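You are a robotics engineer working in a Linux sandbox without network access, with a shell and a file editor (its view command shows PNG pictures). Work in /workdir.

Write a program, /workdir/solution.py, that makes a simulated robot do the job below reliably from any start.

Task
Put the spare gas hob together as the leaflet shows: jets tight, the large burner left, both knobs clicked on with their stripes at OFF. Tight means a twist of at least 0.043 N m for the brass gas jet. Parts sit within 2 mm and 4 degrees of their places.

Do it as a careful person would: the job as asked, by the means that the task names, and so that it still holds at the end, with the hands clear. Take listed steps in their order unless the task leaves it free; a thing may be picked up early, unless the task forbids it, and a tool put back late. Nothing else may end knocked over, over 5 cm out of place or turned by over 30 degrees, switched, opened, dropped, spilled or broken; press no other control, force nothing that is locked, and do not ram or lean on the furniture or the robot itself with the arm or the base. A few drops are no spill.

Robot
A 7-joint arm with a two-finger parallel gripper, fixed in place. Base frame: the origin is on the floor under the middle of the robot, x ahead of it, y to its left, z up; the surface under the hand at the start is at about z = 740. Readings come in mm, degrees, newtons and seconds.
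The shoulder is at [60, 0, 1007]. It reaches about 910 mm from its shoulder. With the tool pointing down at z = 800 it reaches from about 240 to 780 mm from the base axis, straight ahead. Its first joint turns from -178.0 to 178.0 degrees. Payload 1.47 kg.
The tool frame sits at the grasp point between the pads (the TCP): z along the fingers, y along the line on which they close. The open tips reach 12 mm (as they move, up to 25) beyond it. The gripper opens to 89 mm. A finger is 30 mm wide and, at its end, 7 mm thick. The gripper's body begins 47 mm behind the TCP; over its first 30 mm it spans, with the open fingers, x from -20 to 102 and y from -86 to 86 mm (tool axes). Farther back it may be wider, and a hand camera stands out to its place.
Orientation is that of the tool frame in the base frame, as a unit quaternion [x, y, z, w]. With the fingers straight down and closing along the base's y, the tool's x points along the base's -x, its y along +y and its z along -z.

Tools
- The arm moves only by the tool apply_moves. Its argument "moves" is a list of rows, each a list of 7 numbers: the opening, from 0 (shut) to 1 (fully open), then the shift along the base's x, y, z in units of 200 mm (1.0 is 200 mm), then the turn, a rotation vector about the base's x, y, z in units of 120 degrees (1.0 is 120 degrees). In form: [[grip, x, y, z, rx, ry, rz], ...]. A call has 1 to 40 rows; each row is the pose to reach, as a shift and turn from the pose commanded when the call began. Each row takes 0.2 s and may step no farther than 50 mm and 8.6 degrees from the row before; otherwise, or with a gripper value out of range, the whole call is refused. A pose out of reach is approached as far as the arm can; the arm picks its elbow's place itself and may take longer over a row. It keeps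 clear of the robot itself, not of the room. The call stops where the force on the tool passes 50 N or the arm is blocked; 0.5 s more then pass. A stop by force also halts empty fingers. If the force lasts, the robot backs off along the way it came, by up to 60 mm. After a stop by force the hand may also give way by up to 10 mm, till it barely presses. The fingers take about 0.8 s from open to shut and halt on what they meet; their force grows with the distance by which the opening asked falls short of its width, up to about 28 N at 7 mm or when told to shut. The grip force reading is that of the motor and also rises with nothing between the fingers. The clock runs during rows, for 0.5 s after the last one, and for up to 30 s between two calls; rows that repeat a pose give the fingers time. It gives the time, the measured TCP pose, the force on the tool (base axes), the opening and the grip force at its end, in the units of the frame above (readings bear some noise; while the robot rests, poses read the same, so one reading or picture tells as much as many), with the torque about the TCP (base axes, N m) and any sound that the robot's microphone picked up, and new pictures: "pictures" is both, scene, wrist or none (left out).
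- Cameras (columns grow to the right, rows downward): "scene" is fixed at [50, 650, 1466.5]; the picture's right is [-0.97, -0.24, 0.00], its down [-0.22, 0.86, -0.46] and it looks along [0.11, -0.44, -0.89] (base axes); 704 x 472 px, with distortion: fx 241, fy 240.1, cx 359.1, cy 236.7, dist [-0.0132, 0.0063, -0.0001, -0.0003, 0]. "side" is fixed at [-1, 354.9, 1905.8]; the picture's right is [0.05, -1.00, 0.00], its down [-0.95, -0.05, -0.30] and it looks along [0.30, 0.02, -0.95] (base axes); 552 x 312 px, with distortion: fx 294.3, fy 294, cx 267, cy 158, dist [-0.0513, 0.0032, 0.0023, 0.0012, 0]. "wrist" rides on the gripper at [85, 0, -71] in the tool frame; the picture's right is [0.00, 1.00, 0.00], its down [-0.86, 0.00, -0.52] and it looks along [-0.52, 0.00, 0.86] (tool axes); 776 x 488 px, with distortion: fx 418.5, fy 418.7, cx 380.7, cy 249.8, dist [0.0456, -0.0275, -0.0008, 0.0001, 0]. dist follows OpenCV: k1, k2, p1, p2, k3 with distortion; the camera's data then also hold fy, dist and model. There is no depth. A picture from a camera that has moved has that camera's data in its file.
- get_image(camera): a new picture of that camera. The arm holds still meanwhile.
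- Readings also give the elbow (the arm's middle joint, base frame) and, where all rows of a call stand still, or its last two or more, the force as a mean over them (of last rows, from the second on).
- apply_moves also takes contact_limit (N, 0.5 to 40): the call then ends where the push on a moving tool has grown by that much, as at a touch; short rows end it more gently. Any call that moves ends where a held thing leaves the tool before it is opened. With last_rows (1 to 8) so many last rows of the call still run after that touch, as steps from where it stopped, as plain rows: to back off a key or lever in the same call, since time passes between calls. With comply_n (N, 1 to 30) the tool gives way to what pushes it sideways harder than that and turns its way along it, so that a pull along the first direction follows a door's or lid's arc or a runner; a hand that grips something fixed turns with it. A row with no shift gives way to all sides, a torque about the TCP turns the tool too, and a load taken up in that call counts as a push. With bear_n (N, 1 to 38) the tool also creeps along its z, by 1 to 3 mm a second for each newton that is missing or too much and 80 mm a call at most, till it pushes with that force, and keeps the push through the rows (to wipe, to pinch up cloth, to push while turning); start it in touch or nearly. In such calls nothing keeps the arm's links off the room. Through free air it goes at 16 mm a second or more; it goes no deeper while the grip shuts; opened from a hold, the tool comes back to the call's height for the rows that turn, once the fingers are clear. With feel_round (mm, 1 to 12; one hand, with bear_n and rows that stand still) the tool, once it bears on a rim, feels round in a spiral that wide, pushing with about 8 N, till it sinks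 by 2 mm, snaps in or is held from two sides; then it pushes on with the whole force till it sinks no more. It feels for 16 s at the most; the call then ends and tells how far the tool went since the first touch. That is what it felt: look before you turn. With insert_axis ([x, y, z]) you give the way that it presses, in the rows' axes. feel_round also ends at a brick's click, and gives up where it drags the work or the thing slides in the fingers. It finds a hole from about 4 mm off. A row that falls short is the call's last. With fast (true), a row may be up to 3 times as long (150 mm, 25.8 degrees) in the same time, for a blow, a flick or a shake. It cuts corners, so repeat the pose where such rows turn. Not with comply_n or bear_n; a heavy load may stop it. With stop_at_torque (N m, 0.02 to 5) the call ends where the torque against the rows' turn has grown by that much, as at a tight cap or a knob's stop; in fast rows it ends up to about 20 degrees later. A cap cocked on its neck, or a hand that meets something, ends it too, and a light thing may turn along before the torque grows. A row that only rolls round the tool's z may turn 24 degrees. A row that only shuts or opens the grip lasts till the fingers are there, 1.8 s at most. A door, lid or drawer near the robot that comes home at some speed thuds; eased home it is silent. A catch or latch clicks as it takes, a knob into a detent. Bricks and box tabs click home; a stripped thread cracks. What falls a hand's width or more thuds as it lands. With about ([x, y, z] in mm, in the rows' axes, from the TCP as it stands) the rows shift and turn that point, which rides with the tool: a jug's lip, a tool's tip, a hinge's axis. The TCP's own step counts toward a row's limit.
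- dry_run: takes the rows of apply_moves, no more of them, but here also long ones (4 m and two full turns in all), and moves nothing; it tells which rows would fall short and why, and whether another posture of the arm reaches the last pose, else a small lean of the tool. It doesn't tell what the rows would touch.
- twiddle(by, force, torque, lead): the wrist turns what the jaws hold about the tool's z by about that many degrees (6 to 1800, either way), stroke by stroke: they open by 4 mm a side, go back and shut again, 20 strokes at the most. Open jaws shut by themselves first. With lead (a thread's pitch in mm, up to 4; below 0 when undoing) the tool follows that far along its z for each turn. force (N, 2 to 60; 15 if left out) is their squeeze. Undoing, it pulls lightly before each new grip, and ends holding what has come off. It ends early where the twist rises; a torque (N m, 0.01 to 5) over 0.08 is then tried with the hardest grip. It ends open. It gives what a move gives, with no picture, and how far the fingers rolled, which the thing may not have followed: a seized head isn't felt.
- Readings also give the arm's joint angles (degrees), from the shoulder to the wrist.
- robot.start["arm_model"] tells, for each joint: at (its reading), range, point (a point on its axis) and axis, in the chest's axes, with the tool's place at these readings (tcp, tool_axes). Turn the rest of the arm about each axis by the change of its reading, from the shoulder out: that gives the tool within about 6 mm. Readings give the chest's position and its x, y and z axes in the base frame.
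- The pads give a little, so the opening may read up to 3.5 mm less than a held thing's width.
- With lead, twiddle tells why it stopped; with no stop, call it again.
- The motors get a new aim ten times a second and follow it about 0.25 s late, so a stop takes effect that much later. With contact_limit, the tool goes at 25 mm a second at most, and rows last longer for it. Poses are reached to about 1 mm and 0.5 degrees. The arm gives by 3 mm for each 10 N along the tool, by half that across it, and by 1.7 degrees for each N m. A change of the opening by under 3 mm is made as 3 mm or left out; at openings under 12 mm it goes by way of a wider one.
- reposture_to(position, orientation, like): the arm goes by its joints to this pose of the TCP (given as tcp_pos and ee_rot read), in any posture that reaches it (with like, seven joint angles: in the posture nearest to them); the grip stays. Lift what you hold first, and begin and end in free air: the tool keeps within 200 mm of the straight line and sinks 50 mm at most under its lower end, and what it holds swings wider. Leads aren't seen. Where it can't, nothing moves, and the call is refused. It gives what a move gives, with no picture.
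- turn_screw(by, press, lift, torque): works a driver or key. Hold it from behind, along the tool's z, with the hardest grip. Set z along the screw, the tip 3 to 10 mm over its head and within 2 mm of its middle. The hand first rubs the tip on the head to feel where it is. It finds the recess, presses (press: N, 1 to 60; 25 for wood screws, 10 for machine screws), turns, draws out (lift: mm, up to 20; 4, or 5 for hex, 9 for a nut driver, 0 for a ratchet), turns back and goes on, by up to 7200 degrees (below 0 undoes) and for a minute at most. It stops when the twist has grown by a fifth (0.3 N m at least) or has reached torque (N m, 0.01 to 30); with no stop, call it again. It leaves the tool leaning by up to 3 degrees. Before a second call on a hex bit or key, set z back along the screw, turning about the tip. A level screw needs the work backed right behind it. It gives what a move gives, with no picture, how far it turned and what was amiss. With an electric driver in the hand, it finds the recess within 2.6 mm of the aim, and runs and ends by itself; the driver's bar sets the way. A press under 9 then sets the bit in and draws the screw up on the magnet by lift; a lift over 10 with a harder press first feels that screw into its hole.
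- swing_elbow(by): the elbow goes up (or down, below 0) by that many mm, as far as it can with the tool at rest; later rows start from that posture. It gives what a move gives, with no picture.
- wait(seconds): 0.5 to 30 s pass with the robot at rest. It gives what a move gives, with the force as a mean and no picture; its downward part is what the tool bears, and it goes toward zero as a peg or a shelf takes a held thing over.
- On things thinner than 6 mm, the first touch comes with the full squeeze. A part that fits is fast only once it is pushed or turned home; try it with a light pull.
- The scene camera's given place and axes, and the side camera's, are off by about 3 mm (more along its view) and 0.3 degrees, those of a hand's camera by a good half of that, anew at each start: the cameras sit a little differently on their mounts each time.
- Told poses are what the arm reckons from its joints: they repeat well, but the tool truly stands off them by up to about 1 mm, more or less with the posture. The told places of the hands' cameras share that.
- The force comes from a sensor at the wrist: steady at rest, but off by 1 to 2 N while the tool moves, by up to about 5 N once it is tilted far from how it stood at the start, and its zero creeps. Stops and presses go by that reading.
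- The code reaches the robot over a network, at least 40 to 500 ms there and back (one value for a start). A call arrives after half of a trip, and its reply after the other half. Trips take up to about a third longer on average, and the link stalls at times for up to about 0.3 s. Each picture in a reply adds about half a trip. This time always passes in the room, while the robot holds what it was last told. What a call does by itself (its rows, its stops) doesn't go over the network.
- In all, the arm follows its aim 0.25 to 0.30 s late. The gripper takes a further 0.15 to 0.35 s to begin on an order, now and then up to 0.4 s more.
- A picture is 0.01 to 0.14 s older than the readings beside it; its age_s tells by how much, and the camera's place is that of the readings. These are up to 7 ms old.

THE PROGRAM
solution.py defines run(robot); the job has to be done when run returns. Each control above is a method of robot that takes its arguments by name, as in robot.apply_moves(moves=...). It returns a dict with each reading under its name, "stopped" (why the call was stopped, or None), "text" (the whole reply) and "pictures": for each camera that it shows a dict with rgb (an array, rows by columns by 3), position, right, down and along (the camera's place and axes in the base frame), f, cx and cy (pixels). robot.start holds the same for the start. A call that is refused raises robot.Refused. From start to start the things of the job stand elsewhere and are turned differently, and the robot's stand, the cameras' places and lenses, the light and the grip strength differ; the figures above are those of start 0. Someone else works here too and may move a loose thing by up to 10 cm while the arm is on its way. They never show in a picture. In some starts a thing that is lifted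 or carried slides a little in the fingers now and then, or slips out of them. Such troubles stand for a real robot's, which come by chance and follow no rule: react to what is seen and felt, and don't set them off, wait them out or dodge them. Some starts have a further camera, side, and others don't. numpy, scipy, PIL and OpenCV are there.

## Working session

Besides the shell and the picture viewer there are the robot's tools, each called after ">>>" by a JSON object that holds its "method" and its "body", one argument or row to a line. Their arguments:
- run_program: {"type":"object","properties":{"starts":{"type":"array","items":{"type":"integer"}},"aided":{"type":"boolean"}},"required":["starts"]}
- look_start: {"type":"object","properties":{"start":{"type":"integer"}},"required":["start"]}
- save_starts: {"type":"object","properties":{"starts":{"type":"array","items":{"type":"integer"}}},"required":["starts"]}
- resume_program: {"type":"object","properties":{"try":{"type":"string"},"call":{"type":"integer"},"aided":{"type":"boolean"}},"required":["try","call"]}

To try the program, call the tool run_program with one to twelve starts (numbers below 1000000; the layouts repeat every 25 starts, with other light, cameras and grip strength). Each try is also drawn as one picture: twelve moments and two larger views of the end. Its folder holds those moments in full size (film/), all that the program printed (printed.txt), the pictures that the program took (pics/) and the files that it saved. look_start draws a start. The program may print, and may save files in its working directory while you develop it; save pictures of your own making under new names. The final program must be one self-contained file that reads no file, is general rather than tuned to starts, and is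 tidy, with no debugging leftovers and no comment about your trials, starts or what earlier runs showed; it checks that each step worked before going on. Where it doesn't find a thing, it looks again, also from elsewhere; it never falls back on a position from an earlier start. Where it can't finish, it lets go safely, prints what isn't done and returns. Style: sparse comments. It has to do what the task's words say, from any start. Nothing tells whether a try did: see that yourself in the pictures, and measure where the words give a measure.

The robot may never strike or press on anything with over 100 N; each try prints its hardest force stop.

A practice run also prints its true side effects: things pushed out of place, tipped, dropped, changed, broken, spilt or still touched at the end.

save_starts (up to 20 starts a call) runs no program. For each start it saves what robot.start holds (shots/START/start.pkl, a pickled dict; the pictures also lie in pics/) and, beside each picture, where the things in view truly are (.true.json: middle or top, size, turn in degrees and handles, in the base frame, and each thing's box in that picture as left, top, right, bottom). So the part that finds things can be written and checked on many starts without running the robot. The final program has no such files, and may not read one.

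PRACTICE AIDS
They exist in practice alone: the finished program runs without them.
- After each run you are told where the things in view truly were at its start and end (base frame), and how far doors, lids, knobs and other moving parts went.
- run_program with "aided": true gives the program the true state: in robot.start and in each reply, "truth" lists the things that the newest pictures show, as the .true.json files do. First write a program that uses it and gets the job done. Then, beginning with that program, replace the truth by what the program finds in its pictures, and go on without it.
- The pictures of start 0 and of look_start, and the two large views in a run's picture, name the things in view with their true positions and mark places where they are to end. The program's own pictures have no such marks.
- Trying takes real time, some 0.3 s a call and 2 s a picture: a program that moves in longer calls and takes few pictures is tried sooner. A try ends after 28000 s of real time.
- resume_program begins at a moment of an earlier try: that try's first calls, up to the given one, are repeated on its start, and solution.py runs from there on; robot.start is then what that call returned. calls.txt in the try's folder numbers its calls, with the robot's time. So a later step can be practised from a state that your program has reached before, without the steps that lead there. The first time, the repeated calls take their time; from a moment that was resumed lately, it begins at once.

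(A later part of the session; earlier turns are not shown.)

```bash
cd /workdir && sed -n 420,780p src/f_job.py
```

```text
            hand, opening = grasp.hand, grasp.width + 2 * handling(part).room
            if within_reach(hand) and within_reach(Pose(at_height(hand.p, self.headroom + 45), hand.R), 0):
                depth = self.intrusion(hand, opening)
                cost += 60 * depth + 100 * (depth > 0)
                if level == TABLE and part is not SUPPORT and not (part is KNOB and grasp.ready):
                    cost += 150 * self.clutter(view, hand, grasp.width, opening)
                ranked.append((cost, grasp))
        if not ranked:
            raise Trouble(f'the {part.name} is out of reach')
        ranked.sort(key=lambda r: r[0])
        close = [grasp for cost, grasp in ranked if cost < ranked[0][0] + 12]
        return close[self.misses % len(close)]

    def still_there(self, view, part, pose):
        if part is JET:
            seen = brass_middle(view, middle_of(JET, pose), 8)
            return seen is not None and norm(seen - middle_of(JET, pose)) < (7 if abs(pose.R[2, 2]) > .9 else 4.5)
        now, share = fit_outline([view], part.outline, pose, on_level(part))
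        return share > .4 and norm(now.p - pose.p) < 3

    def grip(self, part, pose, grasp):
        arm, (hand, width, ready), points = self.arm, grasp, points_of(part, pose)
        place = at_height(middle_of(part, pose), level_of(points.min(0)))
        self.leads[part.name] = [place]
        self.visited += [(other, place) for other, _ in STEPS]
        arm.rise(self.cruise)
        arm.opening = width + 2 * handling(part).room
        arm.wary |= self.intrusion(hand, arm.opening) > 0
        way = (UP - hand.R[:, 1] * hand.R[2, 1]) / (1 - hand.R[2, 1] ** 2)
        tips = (hand.p + hand_points(width) @ hand.R.T)[:, 2].min()
        above = Pose(hand.p + way * (points[:, 2].max() - tips + 12), hand.R)
        arm.travel(above, max(above.p[2], self.cruise), empty=True)
        if (part is JET or tilt_of(pose) < 1) and self.misses < 3 and not self.still_there(self.snap(), part, pose):
            raise Trouble(f'the {part.name} is no longer where it was')
        if arm.go(hand.p - way * 3 * (hand.R[2, 0] > .8), step=2.5, contact_limit=3):
            if arm.p[2] > hand.p[2] + 2.5:
                raise Trouble(f'the fingers met something beside the {part.name}')
            arm.go(arm.p + UP * 1.1)
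        arm.grip(0)
        if not max(width - 3, 1) < arm.width < width + 2.5:
            raise Trouble(f'the fingers did not get the {part.name}')
        inside, axes = arm.R.T @ (pose.p - arm.p), arm.R.T @ pose.R
        inside[1] = np.sign(inside[1]) * 54 if part is RING else -axes[1, 2] * part.height / 2 * (not ready)
        self.held = Held(part, inside, axes, width)
        if ready and tilt_of(pose) < 1 and place[2] == TABLE:
            self.origins[part.name] = pose

    def has_part(self):
        return self.held is not None and self.arm.width > max(self.held.width - 3, 1)

    def held_at(self, hand):
        """The held part's pose when the hand is at this one."""
        return Pose(hand.p + hand.R @ self.held.p, hand.R @ self.held.R)

    def is_fast(self):
        """A light pull on the gripped part; a loose one comes up with it."""
        arm, start = self.arm, self.arm.p
        if not arm.go(start + UP * 12, step=1.5, contact_limit=9 if self.held.part is SUPPORT else 4):
            return False
        arm.go(start)
        return True

    def ease_out(self):
        """Lifts a part that lies against a burner up and away from it."""
        middle = middle_of(self.held.part, self.held_at(self.arm.measured))
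        for side in (LEFT, RIGHT):
            away = (middle - self.place_of(JET, side).p) * FLAT
            if 20 < norm(away) < 75:
                self.arm.go(self.arm.p + UP * 16 + away / norm(away) * 10, step=2, contact_limit=8)

    def resting(self, place, R):
        """The hand's pose that has the held part rest on a level surface at place."""
        pose = self.held_at(Pose(0, R))
        return Pose(place - at_height(middle_of(self.held.part, pose), points_of(self.held.part, pose)[:, 2].min()), R)

    def carry(self, hand, least=0.):
        """Brings the hand over this pose, with the held part clear of everything."""
        height = max(least, *[self.resting(UP * (self.headroom + 20), R).p[2] for R in (self.arm.R, hand.R)])
        self.arm.travel(Pose(at_height(hand.p, height), hand.R), height)
        if not self.has_part():
            raise Trouble(f'the {self.held.part.name} is no longer in the fingers')

    def carry_to_hob(self, hand):
        """As carry, but makes sure that the hob is still there. Returns a picture from over the pose."""
        self.carry(hand)
        view = self.snap()
        if self.setbacks >= 3 or self.hob_unmoved(view):
            return view
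        for x in (20, -30):
            self.carry(Pose(self.on_hob(vec(x, -125, 0)), tool(self.back, np.clip(pitch_of(hand.R), 0, 20))), 880)
            if self.hob_unmoved(self.snap()):
                self.carry(hand)
                return self.snap()
        self.put_back()
        raise Trouble('the hob is not to be seen in its place')

    def let_go(self):
        middle = middle_of(self.held.part, self.held_at(self.arm.measured))
        self.leads[self.held.part.name] = [self.below(middle)]
        self.arm.grip(min(self.arm.width + 9, 89))
        self.held = None

    def resting_hand(self, place, headings=()):
        """A pose for putting the held part down at place as nearly upright as may be, with one of these headings if possible."""
        pitch, now = release(self.held.part, self.held.R[:, 2])[0], heading_of(self.arm.R) - azimuth(self.arm.p)
        others = azimuth(place) + now + np.array(sorted(range(-180, 180, 10), key=abs))
        hands = [self.resting(place, tool(heading, pitch)) for heading in (*headings, *others)
                 if pitch - 18 <= abs(wrap(heading - azimuth(place))) < 140]
        hands = [hand for hand in hands if within_reach(hand)]
        if not hands:
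            raise Trouble(f'the {self.held.part.name} cannot be put down')
        raised = (Pose(hand.p + UP * 3, hand.R) for hand in hands)
        return next((hand for hand, up in zip(hands, raised) if self.intrusion(up, self.arm.width + 9) == 0), hands[0])

    def put_down(self, hand):
        arm = self.arm
        self.carry(hand)
        arm.descend(at_height(arm.p, min(arm.p[2], hand.p[2] + 18)))
        if not arm.lower(hand.p[2] - 8, step=1.5):
            arm.lower(self.resting(UP * (TABLE - 8), arm.R).p[2], step=2)
        self.let_go()

    def put_back(self):
        """Puts the held part where such a part was last taken from the table."""
        origin = self.origins.get(self.held.part.name)
        if origin is None:
            return self.put_down(self.resting_hand(self.on_hob(BENCH)))
        self.put_down(self.resting_hand(origin.p, bearing(origin.R[:, 0]) + np.arange(0, 360, 90) if self.held.part is SUPPORT else ()))

    def put_on_bench(self, headings=()):
        """Puts the held part between the spindles: upright if the hand turns so far, else so that a low hand can take it."""
        part, bench = self.held.part, self.on_hob(BENCH)
        pitch, left = release(part, self.held.R[:, 2])
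        if left > handling(part).topple and handling(part).lying < 180:
            headings = [self.back + (50 if part is KNOB else 90) + 180 - bearing(tool(0, pitch) @ self.held.R[:, 2])]
        if left > 3:
            self.strays.add(part.name)
        hand = self.resting_hand(bench, headings)
        if not self.over_hob(self.arm.p):
            self.carry_to_hob(hand)
        self.put_down(hand)

    def draw_near(self):
        """Slides the gripped support along the hob's side till an upright hand reaches it."""
        arm = self.arm
        upright, way = tool(heading_of(arm.R)), -self.hob.R[:, 1]
        start = arm.p + arm.R[:, 2] * 25 + UP * 25
        distance = next((d for d in range(30, 160, 10) if within_reach(Pose(start + way * d + UP * 90, upright), 15)), 160)
        arm.go(arm.p + UP * 1.5)
        arm.go(arm.p + way * distance, step=5, contact_limit=12)
        self.let_go()

    # Fitting

    def in_hand(self, view):
        """How far forward the held part seems to sit in the hand, and the share of its outline that fits."""
        ahead, across = along(heading_of(view.hand.R)), view.hand.R[:, 1]
        give = np.array([[*ahead * 5, 0, 0, 0], [*across, 0, 0, 0], [0, 0, 0, *across * 3]])
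        pose, share = fit_outline([view], self.held.part.outline, self.held_at(view.hand), give)
        return (pose.p - view.hand.p) @ view.hand.R[:, 0], share

    def has_slid(self, first, view):
        (before, was), (now, share) = self.in_hand(first), self.in_hand(view)
        return share < .55 * was or abs(now - before) > 2.5

    def aim(self, part, side):
        """The hand's pose that puts the held part in its place."""
        place, pitch = self.place_of(part, side).p, release(part, self.held.R[:, 2])[0]
        headings = [self.back] if part is KNOB or part is SUPPORT else azimuth(place) + vec(0, 30, -30, 60, -60, 45, -45, 15, -15)
        hands = [Pose(place - R @ self.held.p, R) for R in [tool(heading, pitch) for heading in headings]]
        return next((hand for hand in hands if within_reach(hand, 12) and self.intrusion(hand, self.arm.width + 9) < 2), hands[0])

    def lower_home(self, part, z):
        """Lowers the held part to its seat, feeling for the way in where it catches. Returns how far short it is."""
        arm = self.arm
        arm.descend(at_height(arm.p, z + handling(part).entry + 3))
        arm.lower(z - 6)
        for reach in (2, 3.5):
            if arm.p[2] < z + handling(part).short:
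                break
            arm.send([Pose(arm.p, arm.R)] * 3, bear_n=4, feel_round=reach, insert_axis=[0, 0, -1])
            arm.lower(z - 6)
        return arm.p[2] - z

    def start_thread(self):
        for _ in range(2):
            self.arm.send([Pose(self.arm.p, Rz(-12 * k) @ self.arm.R) for k in range(1, 6)], bear_n=3)
        if not self.is_fast():
            raise Trouble('the jet has not caught its thread')

    def tighten(self):
        arm = self.arm
        arm.grip(22)
        self.held = None
        arm.go(arm.p, Rz(azimuth(arm.p) - heading_of(arm.R)) @ arm.R)
        for _ in range(4):
            arm.adopt(self.robot.twiddle(by=1200, force=15, torque=.07, lead=1.))
            if 'rose to the torque' in arm.reply['text']:
                break
            if arm.reply['stopped']:
                raise Trouble(arm.reply['stopped'])
        arm.opening = arm.width
        rest = self.robot.wait(seconds=.5)['moment'][2]
        arm.grip(0)
        twist = 0.
        for _ in range(12):
            arm.send([Pose(arm.p, Rz(-2.5) @ arm.R)] * 2)
            twist = arm.reply['moment'][2] - rest
            if twist > .065:
                break
        arm.grip(22)
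        if twist <= .065:
            raise Trouble('the jet is not tight')

    def click_on(self):
        for force in (14, 24, 33, 40):
            self.arm.lower(self.arm.p[2] - 30, limit=force, step=1)
            if 'snap' in self.arm.reply['text'] or 'click' in self.arm.reply['text']:
                break
        else:
            if not self.is_fast():
                raise Trouble('the knob did not click on')
        self.let_go()

    def put_in_place(self, part, side):
        first, hand = self.snap(), self.aim(part, side)
        if self.has_slid(first, self.carry_to_hob(hand)) and self.setbacks < 5:
            raise Trouble(f'the {part.name} has slid in the fingers')
        short = self.lower_home(part, hand.p[2])
        if short > handling(part).short:
            raise Trouble(f'the {part.name} does not go down on its seat')
        if short < -2.5 and part in CROWNS + CAPS:
            self.put_back()
            raise Trouble(f'the {part.name} finds no seat')
        if part is JET:
            self.start_thread()
            self.tighten()
        elif part is KNOB:
            self.click_on()
        else:
            self.let_go()

    def advance(self, part, side):
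        """Takes the part one stage on; True once it is fitted."""
        pose, view = self.find(part, side)
        in_place = tilt_of(pose) < 1 and norm(pose.p - self.place_of(part, side).p) < 3.5
        if in_place and part is not JET and part is not KNOB:
            self.confirmed.append((part, side))
            return True
        grasp = self.choose_grasp(part, pose, view)
        self.grip(part, pose, grasp)
        self.misses = 0
        if in_place and self.is_fast():
            self.confirmed.append((part, side))
            self.tighten() if part is JET else self.let_go()
            return True
        self.ease_out()
        if not grasp.ready:
            self.put_on_bench()
        elif part is KNOB and self.held.R[0, 0] < 0:
            self.put_on_bench([self.back + 90])
        elif part is SUPPORT and tilt_of(pose) < 1 and pitch_of(grasp.hand.R) > 5 and level_of(pose.p) == TABLE:
            self.draw_near()
        else:
            self.put_in_place(part, side)
            return True
        return False

    def sits_right(self, view, part, side):
        place = self.place_of(part, side)
        pose, share = fit_outline([view], part.outline, place, on_level(part))
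        return (share > .55 and norm(pose.p - place.p) < 3.5 and norm(rotvec(pose.R @ place.R.T)) < 4
                and not wrong_side_up(view, part, pose))

    def inspect(self):
        """Looks whether the fitted parts sit right, and strikes off those that don't."""
        view = self.watch_hob()
        for part, side in self.fitted[::-1]:
            covered = any(kind(other) == handling(part).cover and way == side for other, way in self.fitted)
            if covered or (part, side) in self.confirmed or self.sits_right(view, part, side):
                continue
            place = vec(side * 50, -110 if part is KNOB else -70, 0)
            if not any(self.sits_right(self.watch_hob(place, 235, twist), part, side) for twist in (0, 40)):
                print(f'the {part.name} does not sit right')
                self.fitted.remove((part, side))
                self.leads[part.name] = [self.below(self.place_of(part, side).p)]
                self.strays.add(part.name)
                self.arm.wary = True

    def recover(self):
        """Leaves the hand empty and in free air."""
        arm = self.arm
        if self.has_part():
            if self.held.part in (JET, KNOB) and self.over_hob(arm.p) and self.is_fast():
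                self.let_go()
            elif self.held.part in (RING, SUPPORT):
                self.put_back()
            else:
                self.put_down(self.resting_hand(self.on_hob(BENCH)))
        elif self.held:
            self.leads[self.held.part.name] = [self.below(middle_of(self.held.part, self.held_at(arm.measured)))]
            self.strays.add(self.held.part.name)
            self.held = None
        elif arm.opening == 0:
            arm.grip(min(arm.width + 9, 89))
        arm.rise(self.cruise)

    def run(self):
        self.find_hob()
        self.calibrate()
        setbacks, troubled = Counter(), False
        while troubled or len(self.fitted) < len(STEPS):
            part, side = next((step for step in STEPS if step not in self.fitted), STEPS[-1])
            self.setbacks = setbacks[part.name, side]
            if self.setbacks >= 10:
                raise GaveUp(f'the {part.name} would not go on')
            try:
                if troubled:
                    self.recover()
                    self.inspect()
                    troubled = False
                elif self.advance(part, side):
                    self.fitted.append((part, side))
                    self.leads.pop(part.name, None)
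                    if all(step in self.fitted for step in STEPS if step[0] is part):
                        self.strays.discard(part.name)
                    self.arm.wary = bool(self.strays)
                    self.inspect()
                    setbacks[part.name, side] += 1
                else:
                    setbacks[part.name, side] += .25
            except Trouble as trouble:
                print(f'{trouble}; trying again')
                setbacks[part.name, side] += 1
                if self.held is None:
                    self.strays.add(part.name)
                    self.misses += 1
                self.arm.wary = troubled = True

    def withdraw(self):
        for _ in range(3):
            try:
                if self.hob is not None:
                    self.recover()
                self.arm.rise(950)
                return
            except (Trouble, self.robot.Refused) as trouble:
                print(trouble)


def run(robot):
    job = Job(robot)
    try:
        job.run()
    except (Trouble, GaveUp, robot.Refused) as trouble:
        print(trouble)
    job.withdraw()
    for part, side in STEPS:
        if (part, side) not in job.fitted:
            print(f"Not done: the {'left' if side == LEFT else 'right'} {part.name}")
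```

```bash
cd /workdir && cat src/e_parts.py src/e_search.py
```

```text
# An outline is a table of edge points: place, direction (with the outside on its right), how far the wall drops
# from that edge where it looks the same as the top, and +1 or -1 where outside is the brighter or darker side.
def circle(radius, z, drop=0., sign=0.):
    angles = np.linspace(0, 360, int(16 + 1.5 * radius), endpoint=False)
    return np.array([[*along(a) * radius + UP * z, *along(a + 90), drop, sign] for a in angles])


def line(start, end, drop=0., sign=0.):
    length = norm(end - start)
    return np.array([[*p, *(end - start) / length, drop, sign] for p in np.linspace(start, end, 2 + int(length / 3))])


def edge(start, end, z, drop=0., sign=0.):
    return line(vec(*start, z), vec(*end, z), drop, sign)


def four_ways(*outlines):
    rows = np.vstack(outlines)
    return np.vstack([np.c_[rows[:, :3] @ Rz(a).T, rows[:, 3:6] @ Rz(a).T, rows[:, 6:]] for a in (0, 90, 180, 270)])


class Solid:
    """A union of washers (r0, r1, z0, z1) and blocks (x0, x1, y0, y1, z0, z1)."""

    def __init__(self, *pieces):
        self.washers = [piece for piece in pieces if len(piece) == 4]
        self.blocks = [np.reshape(piece, (3, 2)).astype(float) for piece in pieces if len(piece) == 6]
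        rims = {(r, z) for piece in self.washers for r in piece[:2] for z in piece[2:] if r}
        corners = [(vec(*a), vec(*b)) for block in self.blocks for a, b in combinations(product(*block), 2)]
        self.edges = np.vstack([circle(*rim) for rim in sorted(rims)] + [line(a, b) for a, b in corners if sum(a != b) == 1])

    def depth(self, q):
        """How deep points lie in it; below 0 outside."""
        r, z = norm(q[..., :2]), q[..., 2]
        return np.max([np.min([r - r0 if r0 else r1 - r, r1 - r, z - z0, z1 - z], 0) for r0, r1, z0, z1 in self.washers]
                      + [np.minimum(q - block[:, 0], block[:, 1] - q).min(-1) for block in self.blocks], 0)

    def outline(self, pose, eye):
        """The edges and the contours of the round walls that are seen from eye."""
        eye = (eye - pose.p) @ pose.R
        sides = [along(bearing(eye) + swing) for swing in (-90, 90) if norm(eye[:2]) > .3 * abs(eye[2])]
        rows = np.vstack([self.edges] + [line(side * r + UP * z0, side * r + UP * z1)
                                         for _, r, z0, z1 in self.washers for side in sides])
        sight = (eye - rows[:, :3]) / norm(eye - rows[:, :3])[:, None]
        rays = rows[:, None, :3] + sight[:, None] * np.arange(1, 50, 1.5)[:, None]
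        return rows[self.depth(rays).max(1) < .2]


# seat: height of the fitted part's foot over the hob; width: what the fingers hold;
# circles and bands (material, radii): how it looks in the plane at height `face`.
Part = namedtuple('Part', 'name height seat width face circles bands outline solid material')


def crown(name, radius):
    return Part(name, 18, 18, 2 * radius, 18, (radius, 13.3), (('crown', 15, radius - 2), ('-crown', radius + 3, radius + 7)),
                np.vstack([circle(radius, 18), circle(13.3, 18)]),
                Solid((13.3, 18, 0, 8), (8, radius, 8, 12), (13.3, radius, 12, 18)), 'pale')


def cap(name, radius):
    return Part(name, 15, 30, 2 * radius, 13, (radius,), (('grey', 0, radius - 3),), circle(radius, 13.5, 7, 1),
                Solid((0, 12.5, 0, 6), (0, radius, 6, 14.5)), 'dull')


def beam(a, b, near, far, half, z0, z1):
    """A block that lies from near to far along the axis (a, b)."""
    return (*sorted((a * near - b * half, a * far + b * half)), *sorted((b * near - a * half, b * far + a * half)), z0, z1)


JET = Part('jet', 18, 0, 14, 7, (), (('brass', 0, 6), ('-brass', 13, 17), ('-brass', 17, 21)),
           np.vstack([circle(5.2, 18), circle(7, 15.5)]), Solid((0, 7, 0, 18)), 'brass')
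TUBE = Part('mixing tube', 26, 0, 26, 26, (13, 7.75), (('steel', 9, 12), ('-gold', 15, 19)),
            np.vstack([circle(13, 26), circle(7.75, 26, 0, 1)]), Solid((7.75, 13, 0, 26)), 'steel')
RING = Part('drip ring', 15, 0, 3, 2, (13.75,), (('steel', 17, 38),), np.vstack([circle(56, 15, 0, -1), circle(13.75, 2)]),
            Solid((13.75, 53, 0, 2), (53, 56, 0, 15)), 'steel')
CROWNS = LARGE_CROWN, SMALL_CROWN = crown('large crown', 29), crown('small crown', 21)
CAPS = LARGE_CAP, SMALL_CAP = cap('large cap', 30), cap('small cap', 22)
SUPPORT = Part('pan support', 56, 0, 8, 7, (), (), four_ways(
    edge((75, -70), (75, -22), 10, 10, 1), edge((75, 22), (75, 70), 10, 10, 1),
    edge((67, 55), (67, 22), 10, 10, 1), edge((67, -22), (67, -55), 10, 10, 1),
    edge((36, -4), (52, -4), 55.5, 9, 1), edge((52, 4), (36, 4), 55.5, 9, 1), edge((34.5, 2), (34.5, -2), 55.5, 9, 1)),
    Solid(*[piece for a, b in ((1, 0), (-1, 0), (0, 1), (0, -1))
            for piece in (beam(a, b, 67, 75, 75, 0, 10), beam(a, b, 67, 75, 4, 10, 56), beam(a, b, 34.5, 75, 4, 46, 56))]), 'black')
KNOB = Part('knob', 27, 2, 12, 27, (), (), np.vstack([
    circle(17.7, 11, 7, 1), edge((3.5, -1.5), (14.5, -1.5), 27, 0, -1), edge((14.5, 1.5), (3.5, 1.5), 27, 0, -1),
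    edge((4.5, -1.5), (13.5, -1.5), 27, 0, -1), edge((13.5, 1.5), (4.5, 1.5), 27, 0, -1),
    edge((2.5, .6), (2.5, -.6), 27, 0, -1), edge((15.5, -.6), (15.5, .6), 27, 0, -1)]),
    Solid((3.3, 17.7, 0, 11), (-17, 17, -6, 6, 11, 27)), 'black')
KNOB_FROM_AFAR = KNOB._replace(face=14, bands=(('dull', 0, 15), ('-dull', 24, 29)))


def blob(part):
    """The part as a mere patch of its colour on the table."""
    radius = part.width / 2
    return part._replace(face=13, circles=(), bands=((part.material, 0, radius - 3), ('red', radius + 12, radius + 17)))


def round_score(part, rgb, seen, m):
    score = np.min([circle_support(rgb, seen, r) for r in part.circles], 0) if part.circles else 1.
    for material, r0, r1 in part.bands:
        score = score * band_mean(1 - m[material[1:]] if material[0] == '-' else m[material], seen, r0, r1)
    return score


def masked_mean(image, seen, mask, least=.6):
    return convolve(image * seen, mask) / np.maximum(convolve(seen, mask), least * mask.sum())


def knob_score(rgb, seen, m, yaw):
    light = rgb.mean(-1)
    stripe = convolve(light * m['grey'] * seen, box(17, 1., yaw, 4, 14, -1.01, 1.01) / 22)
    bar = [box(17, 1., yaw, *b) for b in ((2, 14, 3, 5), (2, 14, -5, -3), (-14, 0, -4, 4))]
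    beside = np.max([convolve(light + 200 * (m['red'] + 1 - seen), b / b.sum()) for b in bar], 0)
    return ramp((stripe - beside) / (stripe + beside + 20), 0, .7)


def support_score(rgb, seen, m, yaw):
    def square(half):
        return box(62, 2., yaw, -half, half, -half, half)
    bars = masked_mean(m['black'], seen, square(74) & ~square(68))
    gaps = [1 - masked_mean(m['black'], seen, mask) for mask in (square(86) & ~square(80), square(61) & ~square(50))]
    return bars * gaps[0] * gaps[1]


def spot(view, part, centre, half):
    """Likely poses, as (score, pose), of a part that stands at centre's height within half of it."""
    res = 2. if part is SUPPORT else 1.
    rgb, seen, points = view.plan(centre + UP * part.face, half, res)
    m = materials(rgb)
    if part is KNOB or part is SUPPORT:
        yaws, rate = (np.arange(0, 360, 12), knob_score) if part is KNOB else (np.arange(0, 90, 4), support_score)
        scores = np.array([rate(rgb, seen, m, yaw) for yaw in yaws])
        score, yaw = scores.max(0), yaws[scores.argmax(0)]
    else:
        score = round_score(part, rgb, seen, m)
        yaw = np.zeros(score.shape)
    if centre[2] < HOB_TOP - 20:
        score = score * ramp(band_mean(m['red'], seen, 0, 70), .03, .15)
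    score = blur(score, .5)
    return [(score[i], Pose(points[i] - UP * part.face, Rz(yaw[i]))) for i in peaks(score, 25, .25)[:6]]


def edges_near(view, outline, pose, span):
    """Looks across each point of the outline for the nearest edge.

    Returns the points that have one, its pixels, the direction across it in mm per pixel, and how many were in sight.
    """
    faces_us = ((view.eye - pose.p) @ pose.R - outline[:, :3]) * np.cross(outline[:, 3:6], UP)
    local = outline[:, :3] - np.outer(outline[:, 6] * (faces_us.sum(1) > 0), UP)
    points = pose.p + local @ pose.R.T
    pixels = view.project(points)
    tangent = view.project(points + outline[:, 3:6] @ pose.R.T * .5) - pixels
    across = np.c_[-tangent[:, 1], tangent[:, 0]] / (norm(tangent)[:, None] + 1e-9)
    scale = view.data['f'] / norm(points - view.eye)[:, None]
    offsets = np.arange(-span - .4, span + .41, .1)
    rgb, seen = view.sample(pixels[:, None] + (across * scale)[:, None] * offsets[:, None])
    level = np.sqrt(rgb + 10)
    change, offsets = level[:, 8:] - level[:, :-8], offsets[4:-4]
    strength = norm(change) * (change.sum(-1) * outline[:, 7:] >= 0)
    best = (strength * np.exp(-.5 * (offsets / span) ** 2)).argmax(1)
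    seen = seen.all(1)
    sharp = seen & (strength[np.arange(len(best)), best] > .55) & (abs(offsets[best]) < span - .05)
    return local[sharp], (pixels + across * scale * offsets[best, None])[sharp], (across / scale)[sharp], seen.sum()


def fit_outline(views, outline, pose, give, spans=(3., 1.5, 1.)):
    """Moves pose till the outline (or that of a solid) lies on the pictures' edges.

    give: rows of (shift, turn) by which it may well be off. Returns the pose and the share of points that fit.
    """
    def moved(x):
        step = x @ give
        return Pose(pose.p + step[:3], turn(step[3:]) @ pose.R)

    def misses(x):
        p, R = moved(x)
        return np.concatenate([((view.project(p + local @ R.T) - goal) * across).sum(1)
                               for view, (local, goal, across, _) in zip(views, found)])

    x = np.zeros(len(give))
    for span in spans:
        outlines = [outline.outline(moved(x), view.eye) if isinstance(outline, Solid) else outline for view in views]
        found = [edges_near(view, rows, moved(x), span) for view, rows in zip(views, outlines)]
        if sum(len(edges[0]) for edges in found) < 10:
            return pose, 0.
        x = least_squares(lambda x: np.r_[misses(x), .3 * x], x, loss='cauchy', f_scale=span / 4).x
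    return moved(x), (abs(misses(x)) < .6).sum() / max(sum(edges[3] for edges in found), .55 * sum(map(len, outlines)))


def on_level(part):
    """How a part that stands on a level surface may be off."""
    return np.diag([5., 5, 0, 0, 0, 8])[[0, 1, 5] if part is KNOB or part is SUPPORT else [0, 1]]


def wrong_side_up(view, part, pose):
    """Whether a crown or cap that was taken to be at pose shows its underside: grey metal, or the boss."""
    def rings(radii, z):
        a, r = np.meshgrid(np.radians(np.arange(0, 360, 5)), radii)
        return view.sample(view.project(pose.p + np.dstack([r * np.cos(a), r * np.sin(a), 0 * r + z]) @ pose.R.T))[0]

    if part in CROWNS:
        return np.percentile(materials(rings(np.arange(15, part.width / 2 - 2), 18))['brass'], 80) < .1
    if part not in CAPS:
        return False
    radii = np.arange(6, 19, .25)
    light = np.sqrt(rings(radii, 20).mean(-1) + 10)
    light = cv2.GaussianBlur(np.tile(light, 3), (0, 0), 3, sigmaY=1)[:, 72:144]
    bend, off = abs(light[6:] + light[:-6] - 2 * light[3:-3]), abs(radii[3:-3] - 12.5)
    return np.median(bend[off < 2.5].max(0)) > 2 * np.median(bend[off > 3]) + .1


def brass_middle(view, p, clear=13):
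    for _ in range(3):
        rgb, seen, points = view.plan(p, 15, .25)
        yellow = np.log((rgb[..., 1] + 6) / (rgb[..., 2] + 6))
        off = norm(points - p)
        level = max(.7 * np.percentile(yellow[off < 13], 92), .3)
        weight = ramp(yellow, level - .08, level + .08) * (off < 14) * seen
        if weight.sum() < 800 or not seen[off < clear].all():
            return None
        p = (points * weight[..., None]).sum((0, 1)) / weight.sum()
    return p


def standing_jet(view, foot):
    """Pose of a jet that shows its pierced nozzle or its bore to the camera, else None."""
    pose, share = fit_outline([view], JET.outline, Pose(foot, np.eye(3)), on_level(JET), (1.5, 1., .7))
    rgb, _, points = view.plan(pose.p + UP * 18, 5, .2)
    light, r = rgb.mean(-1), norm(points - pose.p - UP * 18)
    light = light / np.median(light[(r > 3.6) & (r < 4.8)])
    if np.percentile(light[r < 2.3], 80) < .5:
        return Pose(pose.p + UP * 18, turn([180, 0, 0]))
    if share > .55 and light[r < 1].min() < .8 and light[(r > 2) & (r < 4.4)].std() < .15:
        return pose
    return None


def lying_jet(view, middle):
    """Pose of a jet on its side, from its streaks, its groove and the ribs at its bore end, else None."""
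    def light(points):
        return np.log(view.sample(view.project(points))[0].mean(-1) + 30)

    points = view.plan(middle + UP * 5, 7, .2)[2]
    gy, gx = np.gradient(blur(light(points), 1)[..., None], axis=(0, 1))
    yaws = np.radians(np.arange(0, 180, 2))
    streaks = abs(gy * np.cos(yaws) - gx * np.sin(yaws)) - abs(gx * np.cos(yaws) + gy * np.sin(yaws))
    R = Rz(2. * streaks[norm(points - middle - UP * 5) < 6.5].mean(0).argmax())
    x, a = np.meshgrid(np.arange(-50, 51) * .2, np.radians(np.arange(-50, 50.1, 1.5)))
    skin = light(middle + np.dstack([x, 7 * np.sin(a), 7 * np.cos(a)]) @ R.T)
    profile = skin.mean(0, keepdims=True)
    dip = (cv2.morphologyEx(profile, cv2.MORPH_CLOSE, np.ones((1, 15))) - profile)[0]
    groove = 32 + dip[32:69].argmax()
    ribs = []
    for start in (groove + 8, groove - 27):
        line = skin[:, start:start + 20].mean(1)
        ribs.append(abs(np.fft.rfft((line - line.mean()) * np.hanning(len(line)), 240))[19:28].max())
    lead = np.log(ribs[0] / ribs[1])
    if abs(lead) < .5 or dip[groove] < .04:
        return None
    bore_way = R[:, 0] * np.sign(lead)
    return Pose(middle + R[:, 0] * x[0, groove] + bore_way * 8.3, Rz(bearing(bore_way)) @ turn([0, -90, 0]))


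def measure(view, part, pose):
    """The exact pose of a part that was spotted in a close picture, or None if it is no such part."""
    if part is JET:
        middle = brass_middle(view, pose.p + UP * 7)
        if middle is None:
            return None
        sight = (view.eye - middle) / (view.eye[2] - middle[2])
        return standing_jet(view, at_height(middle + sight * 6, pose.p[2])) or lying_jet(view, middle)
    pose, share = fit_outline([view], part.outline, pose, on_level(part))
    return pose if share > (.45 if part is SUPPORT else .7) and not wrong_side_up(view, part, pose) else None


GRAIN = .7


def attitudes(part):
    """Turns about 13 degrees apart that a fallen part may have."""
    for tilt in np.arange(0, {TUBE.name: 91, RING.name: 53, SUPPORT.name: 40}.get(part.name, 181), 180 / 14):
        spins = range(0, 90, 6) if part is SUPPORT else range(0, 180, 30) if part is KNOB and abs(tilt - 90) > 60 else (0,)
        for way, spin in product(np.linspace(0, 360, 1 + int(27 * np.sin(np.radians(tilt))), endpoint=False), spins):
            yield Rz(way) @ turn([tilt, 0, 0]) @ Rz(spin)


def to_plan(points, eye, centre, half):
    flat = eye[:2] + (points[..., :2] - eye[:2]) * (eye[2] - centre[2]) / (eye[2] - points[..., 2:])
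    return np.clip(np.rint((flat - centre[:2] + half) / GRAIN), 0, 2 * round(half / GRAIN)).astype(int)


def edge_maps(view, centre, half, material, known):
    """Plans of the edges that run beside the material in each of eight directions, but for those of known parts."""
    rgb, seen, _ = view.plan(centre, half, GRAIN)
    gy, gx = np.gradient(np.sqrt(blur(rgb, .5) + 10), axis=(0, 1))
    slopes = np.array([norm(gy * np.cos(a) - gx * np.sin(a)) for a in np.arange(8) * np.pi / 8])
    wanted = cv2.dilate(materials(rgb)[material], np.ones((7, 7)))
    for part, pose in known:
        points = pose.p + part.solid.outline(pose, view.eye)[:, :3] @ pose.R.T
        for pixel in to_plan(points, view.eye, centre, half):
            cv2.circle(wanted, pixel.tolist(), 2, 0, -1)
    edges = np.float32(ramp(slopes - 1.5 * np.roll(slopes, 4, 0), .08, .4) * wanted)
    return np.float32([np.where(seen, blur(cv2.dilate(way, np.ones((5, 5))), 1.5), .25) for way in edges])


def rough_poses(views, part, centre, half, levels, known):
    """Tries the part in every attitude at every place within half of centre. Returns (score, pose), best first.

    levels: pairs of a height that it may rest on and a test of the places where it may do so.
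    """
    span = half + 30 + 1.3 * norm(part.solid.edges[:, :2]).max()
    maps = [edge_maps(view, centre, span, part.material, known) for view in views]
    diagonal = (centre + np.arange(-half, half + 1, 3.)[:, None]) * FLAT
    places = np.dstack(np.meshgrid(diagonal[:, 0], diagonal[:, 1], 0))
    layers = [(z, mask) for z, test in levels for mask in [test(places)] if mask.any()]
    found = []
    for R in attitudes(part):
        heights = vec(*[z for z, _ in layers]) - (part.solid.edges[:, :3] @ R[2]).min()
        score = np.float32([mask - 1. for _, mask in layers]) * 100
        for view, edges in zip(views, maps):
            outline = part.solid.outline(Pose(centre, R), view.eye)
            outline = outline[np.linspace(0, len(outline) - 1, 36).astype(int)]
            offsets, tangents, sight = outline[:, :3] @ R.T, outline[:, 3:6] @ R.T, view.eye - centre
            ways = np.rint(bearing((tangents - tangents[:, 2:] * sight / sight[2]).T) / 22.5).astype(int) % 8
            for layer, z in zip(score, heights):
                for way, pixels in zip(ways, to_plan(diagonal + UP * z + offsets[:, None], view.eye, centre, span)):
                    layer += edges[way].take(pixels[:, 1], 0).take(pixels[:, 0], 1)
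        for _ in range(2):
            k, i, j = np.unravel_index(score.argmax(), score.shape)
            found.append((score[k, i, j], Pose(at_height(places[i, j], heights[k]), R)))
            score[:, max(i - 6, 0):i + 7, max(j - 6, 0):j + 7] = 0
    return sorted(found, key=lambda f: -f[0])


def middle_of(part, pose):
    return pose.p + pose.R[:, 2] * part.height / 2


def points_of(part, pose):
    return pose.p + part.solid.edges[:, :3] @ pose.R.T


def turned_over(pose, height):
    """The pose of a part that is turned over about a level at this height above its foot."""
    return Pose(pose.p + pose.R[:, 2] * 2 * height, pose.R @ turn([180, 0, 0]))


def fallen_poses(views, part, centre, half, levels, known):
    """Poses in any attitude that fit pictures from several sides, as (share of edges that fit, pose), best first."""
    found, tried = [], []
    for _, pose in rough_poses(views, part, centre, half, levels, known):
        if len(tried) < 20 and all(norm(middle_of(part, pose) - middle_of(part, other)) > 9
                                   or pose.R[:, 2] @ other.R[:, 2] < .93 for other in tried):
            tried.append(pose)
            give = block_diag(np.eye(3) * 4, pose.R.T * 8)[:6 if part.solid.blocks else 5]
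            pose, share = fit_outline(views, part.solid, pose, give, (4., 3., 2., 1.))
            if part in CROWNS + CAPS and abs(pose.R[2, 2]) > .5:
                band = 13 if part in CROWNS else 10.25
                pose = pose if pose.R[2, 2] > 0 else turned_over(pose, band)
                if np.mean([wrong_side_up(view, part, pose) for view in views]) > .5:
                    pose = turned_over(pose, band)
                pose, share = fit_outline(views, part.solid, pose, give)
            found.append((share, pose))
    return sorted(found, key=lambda f: -f[0])
```

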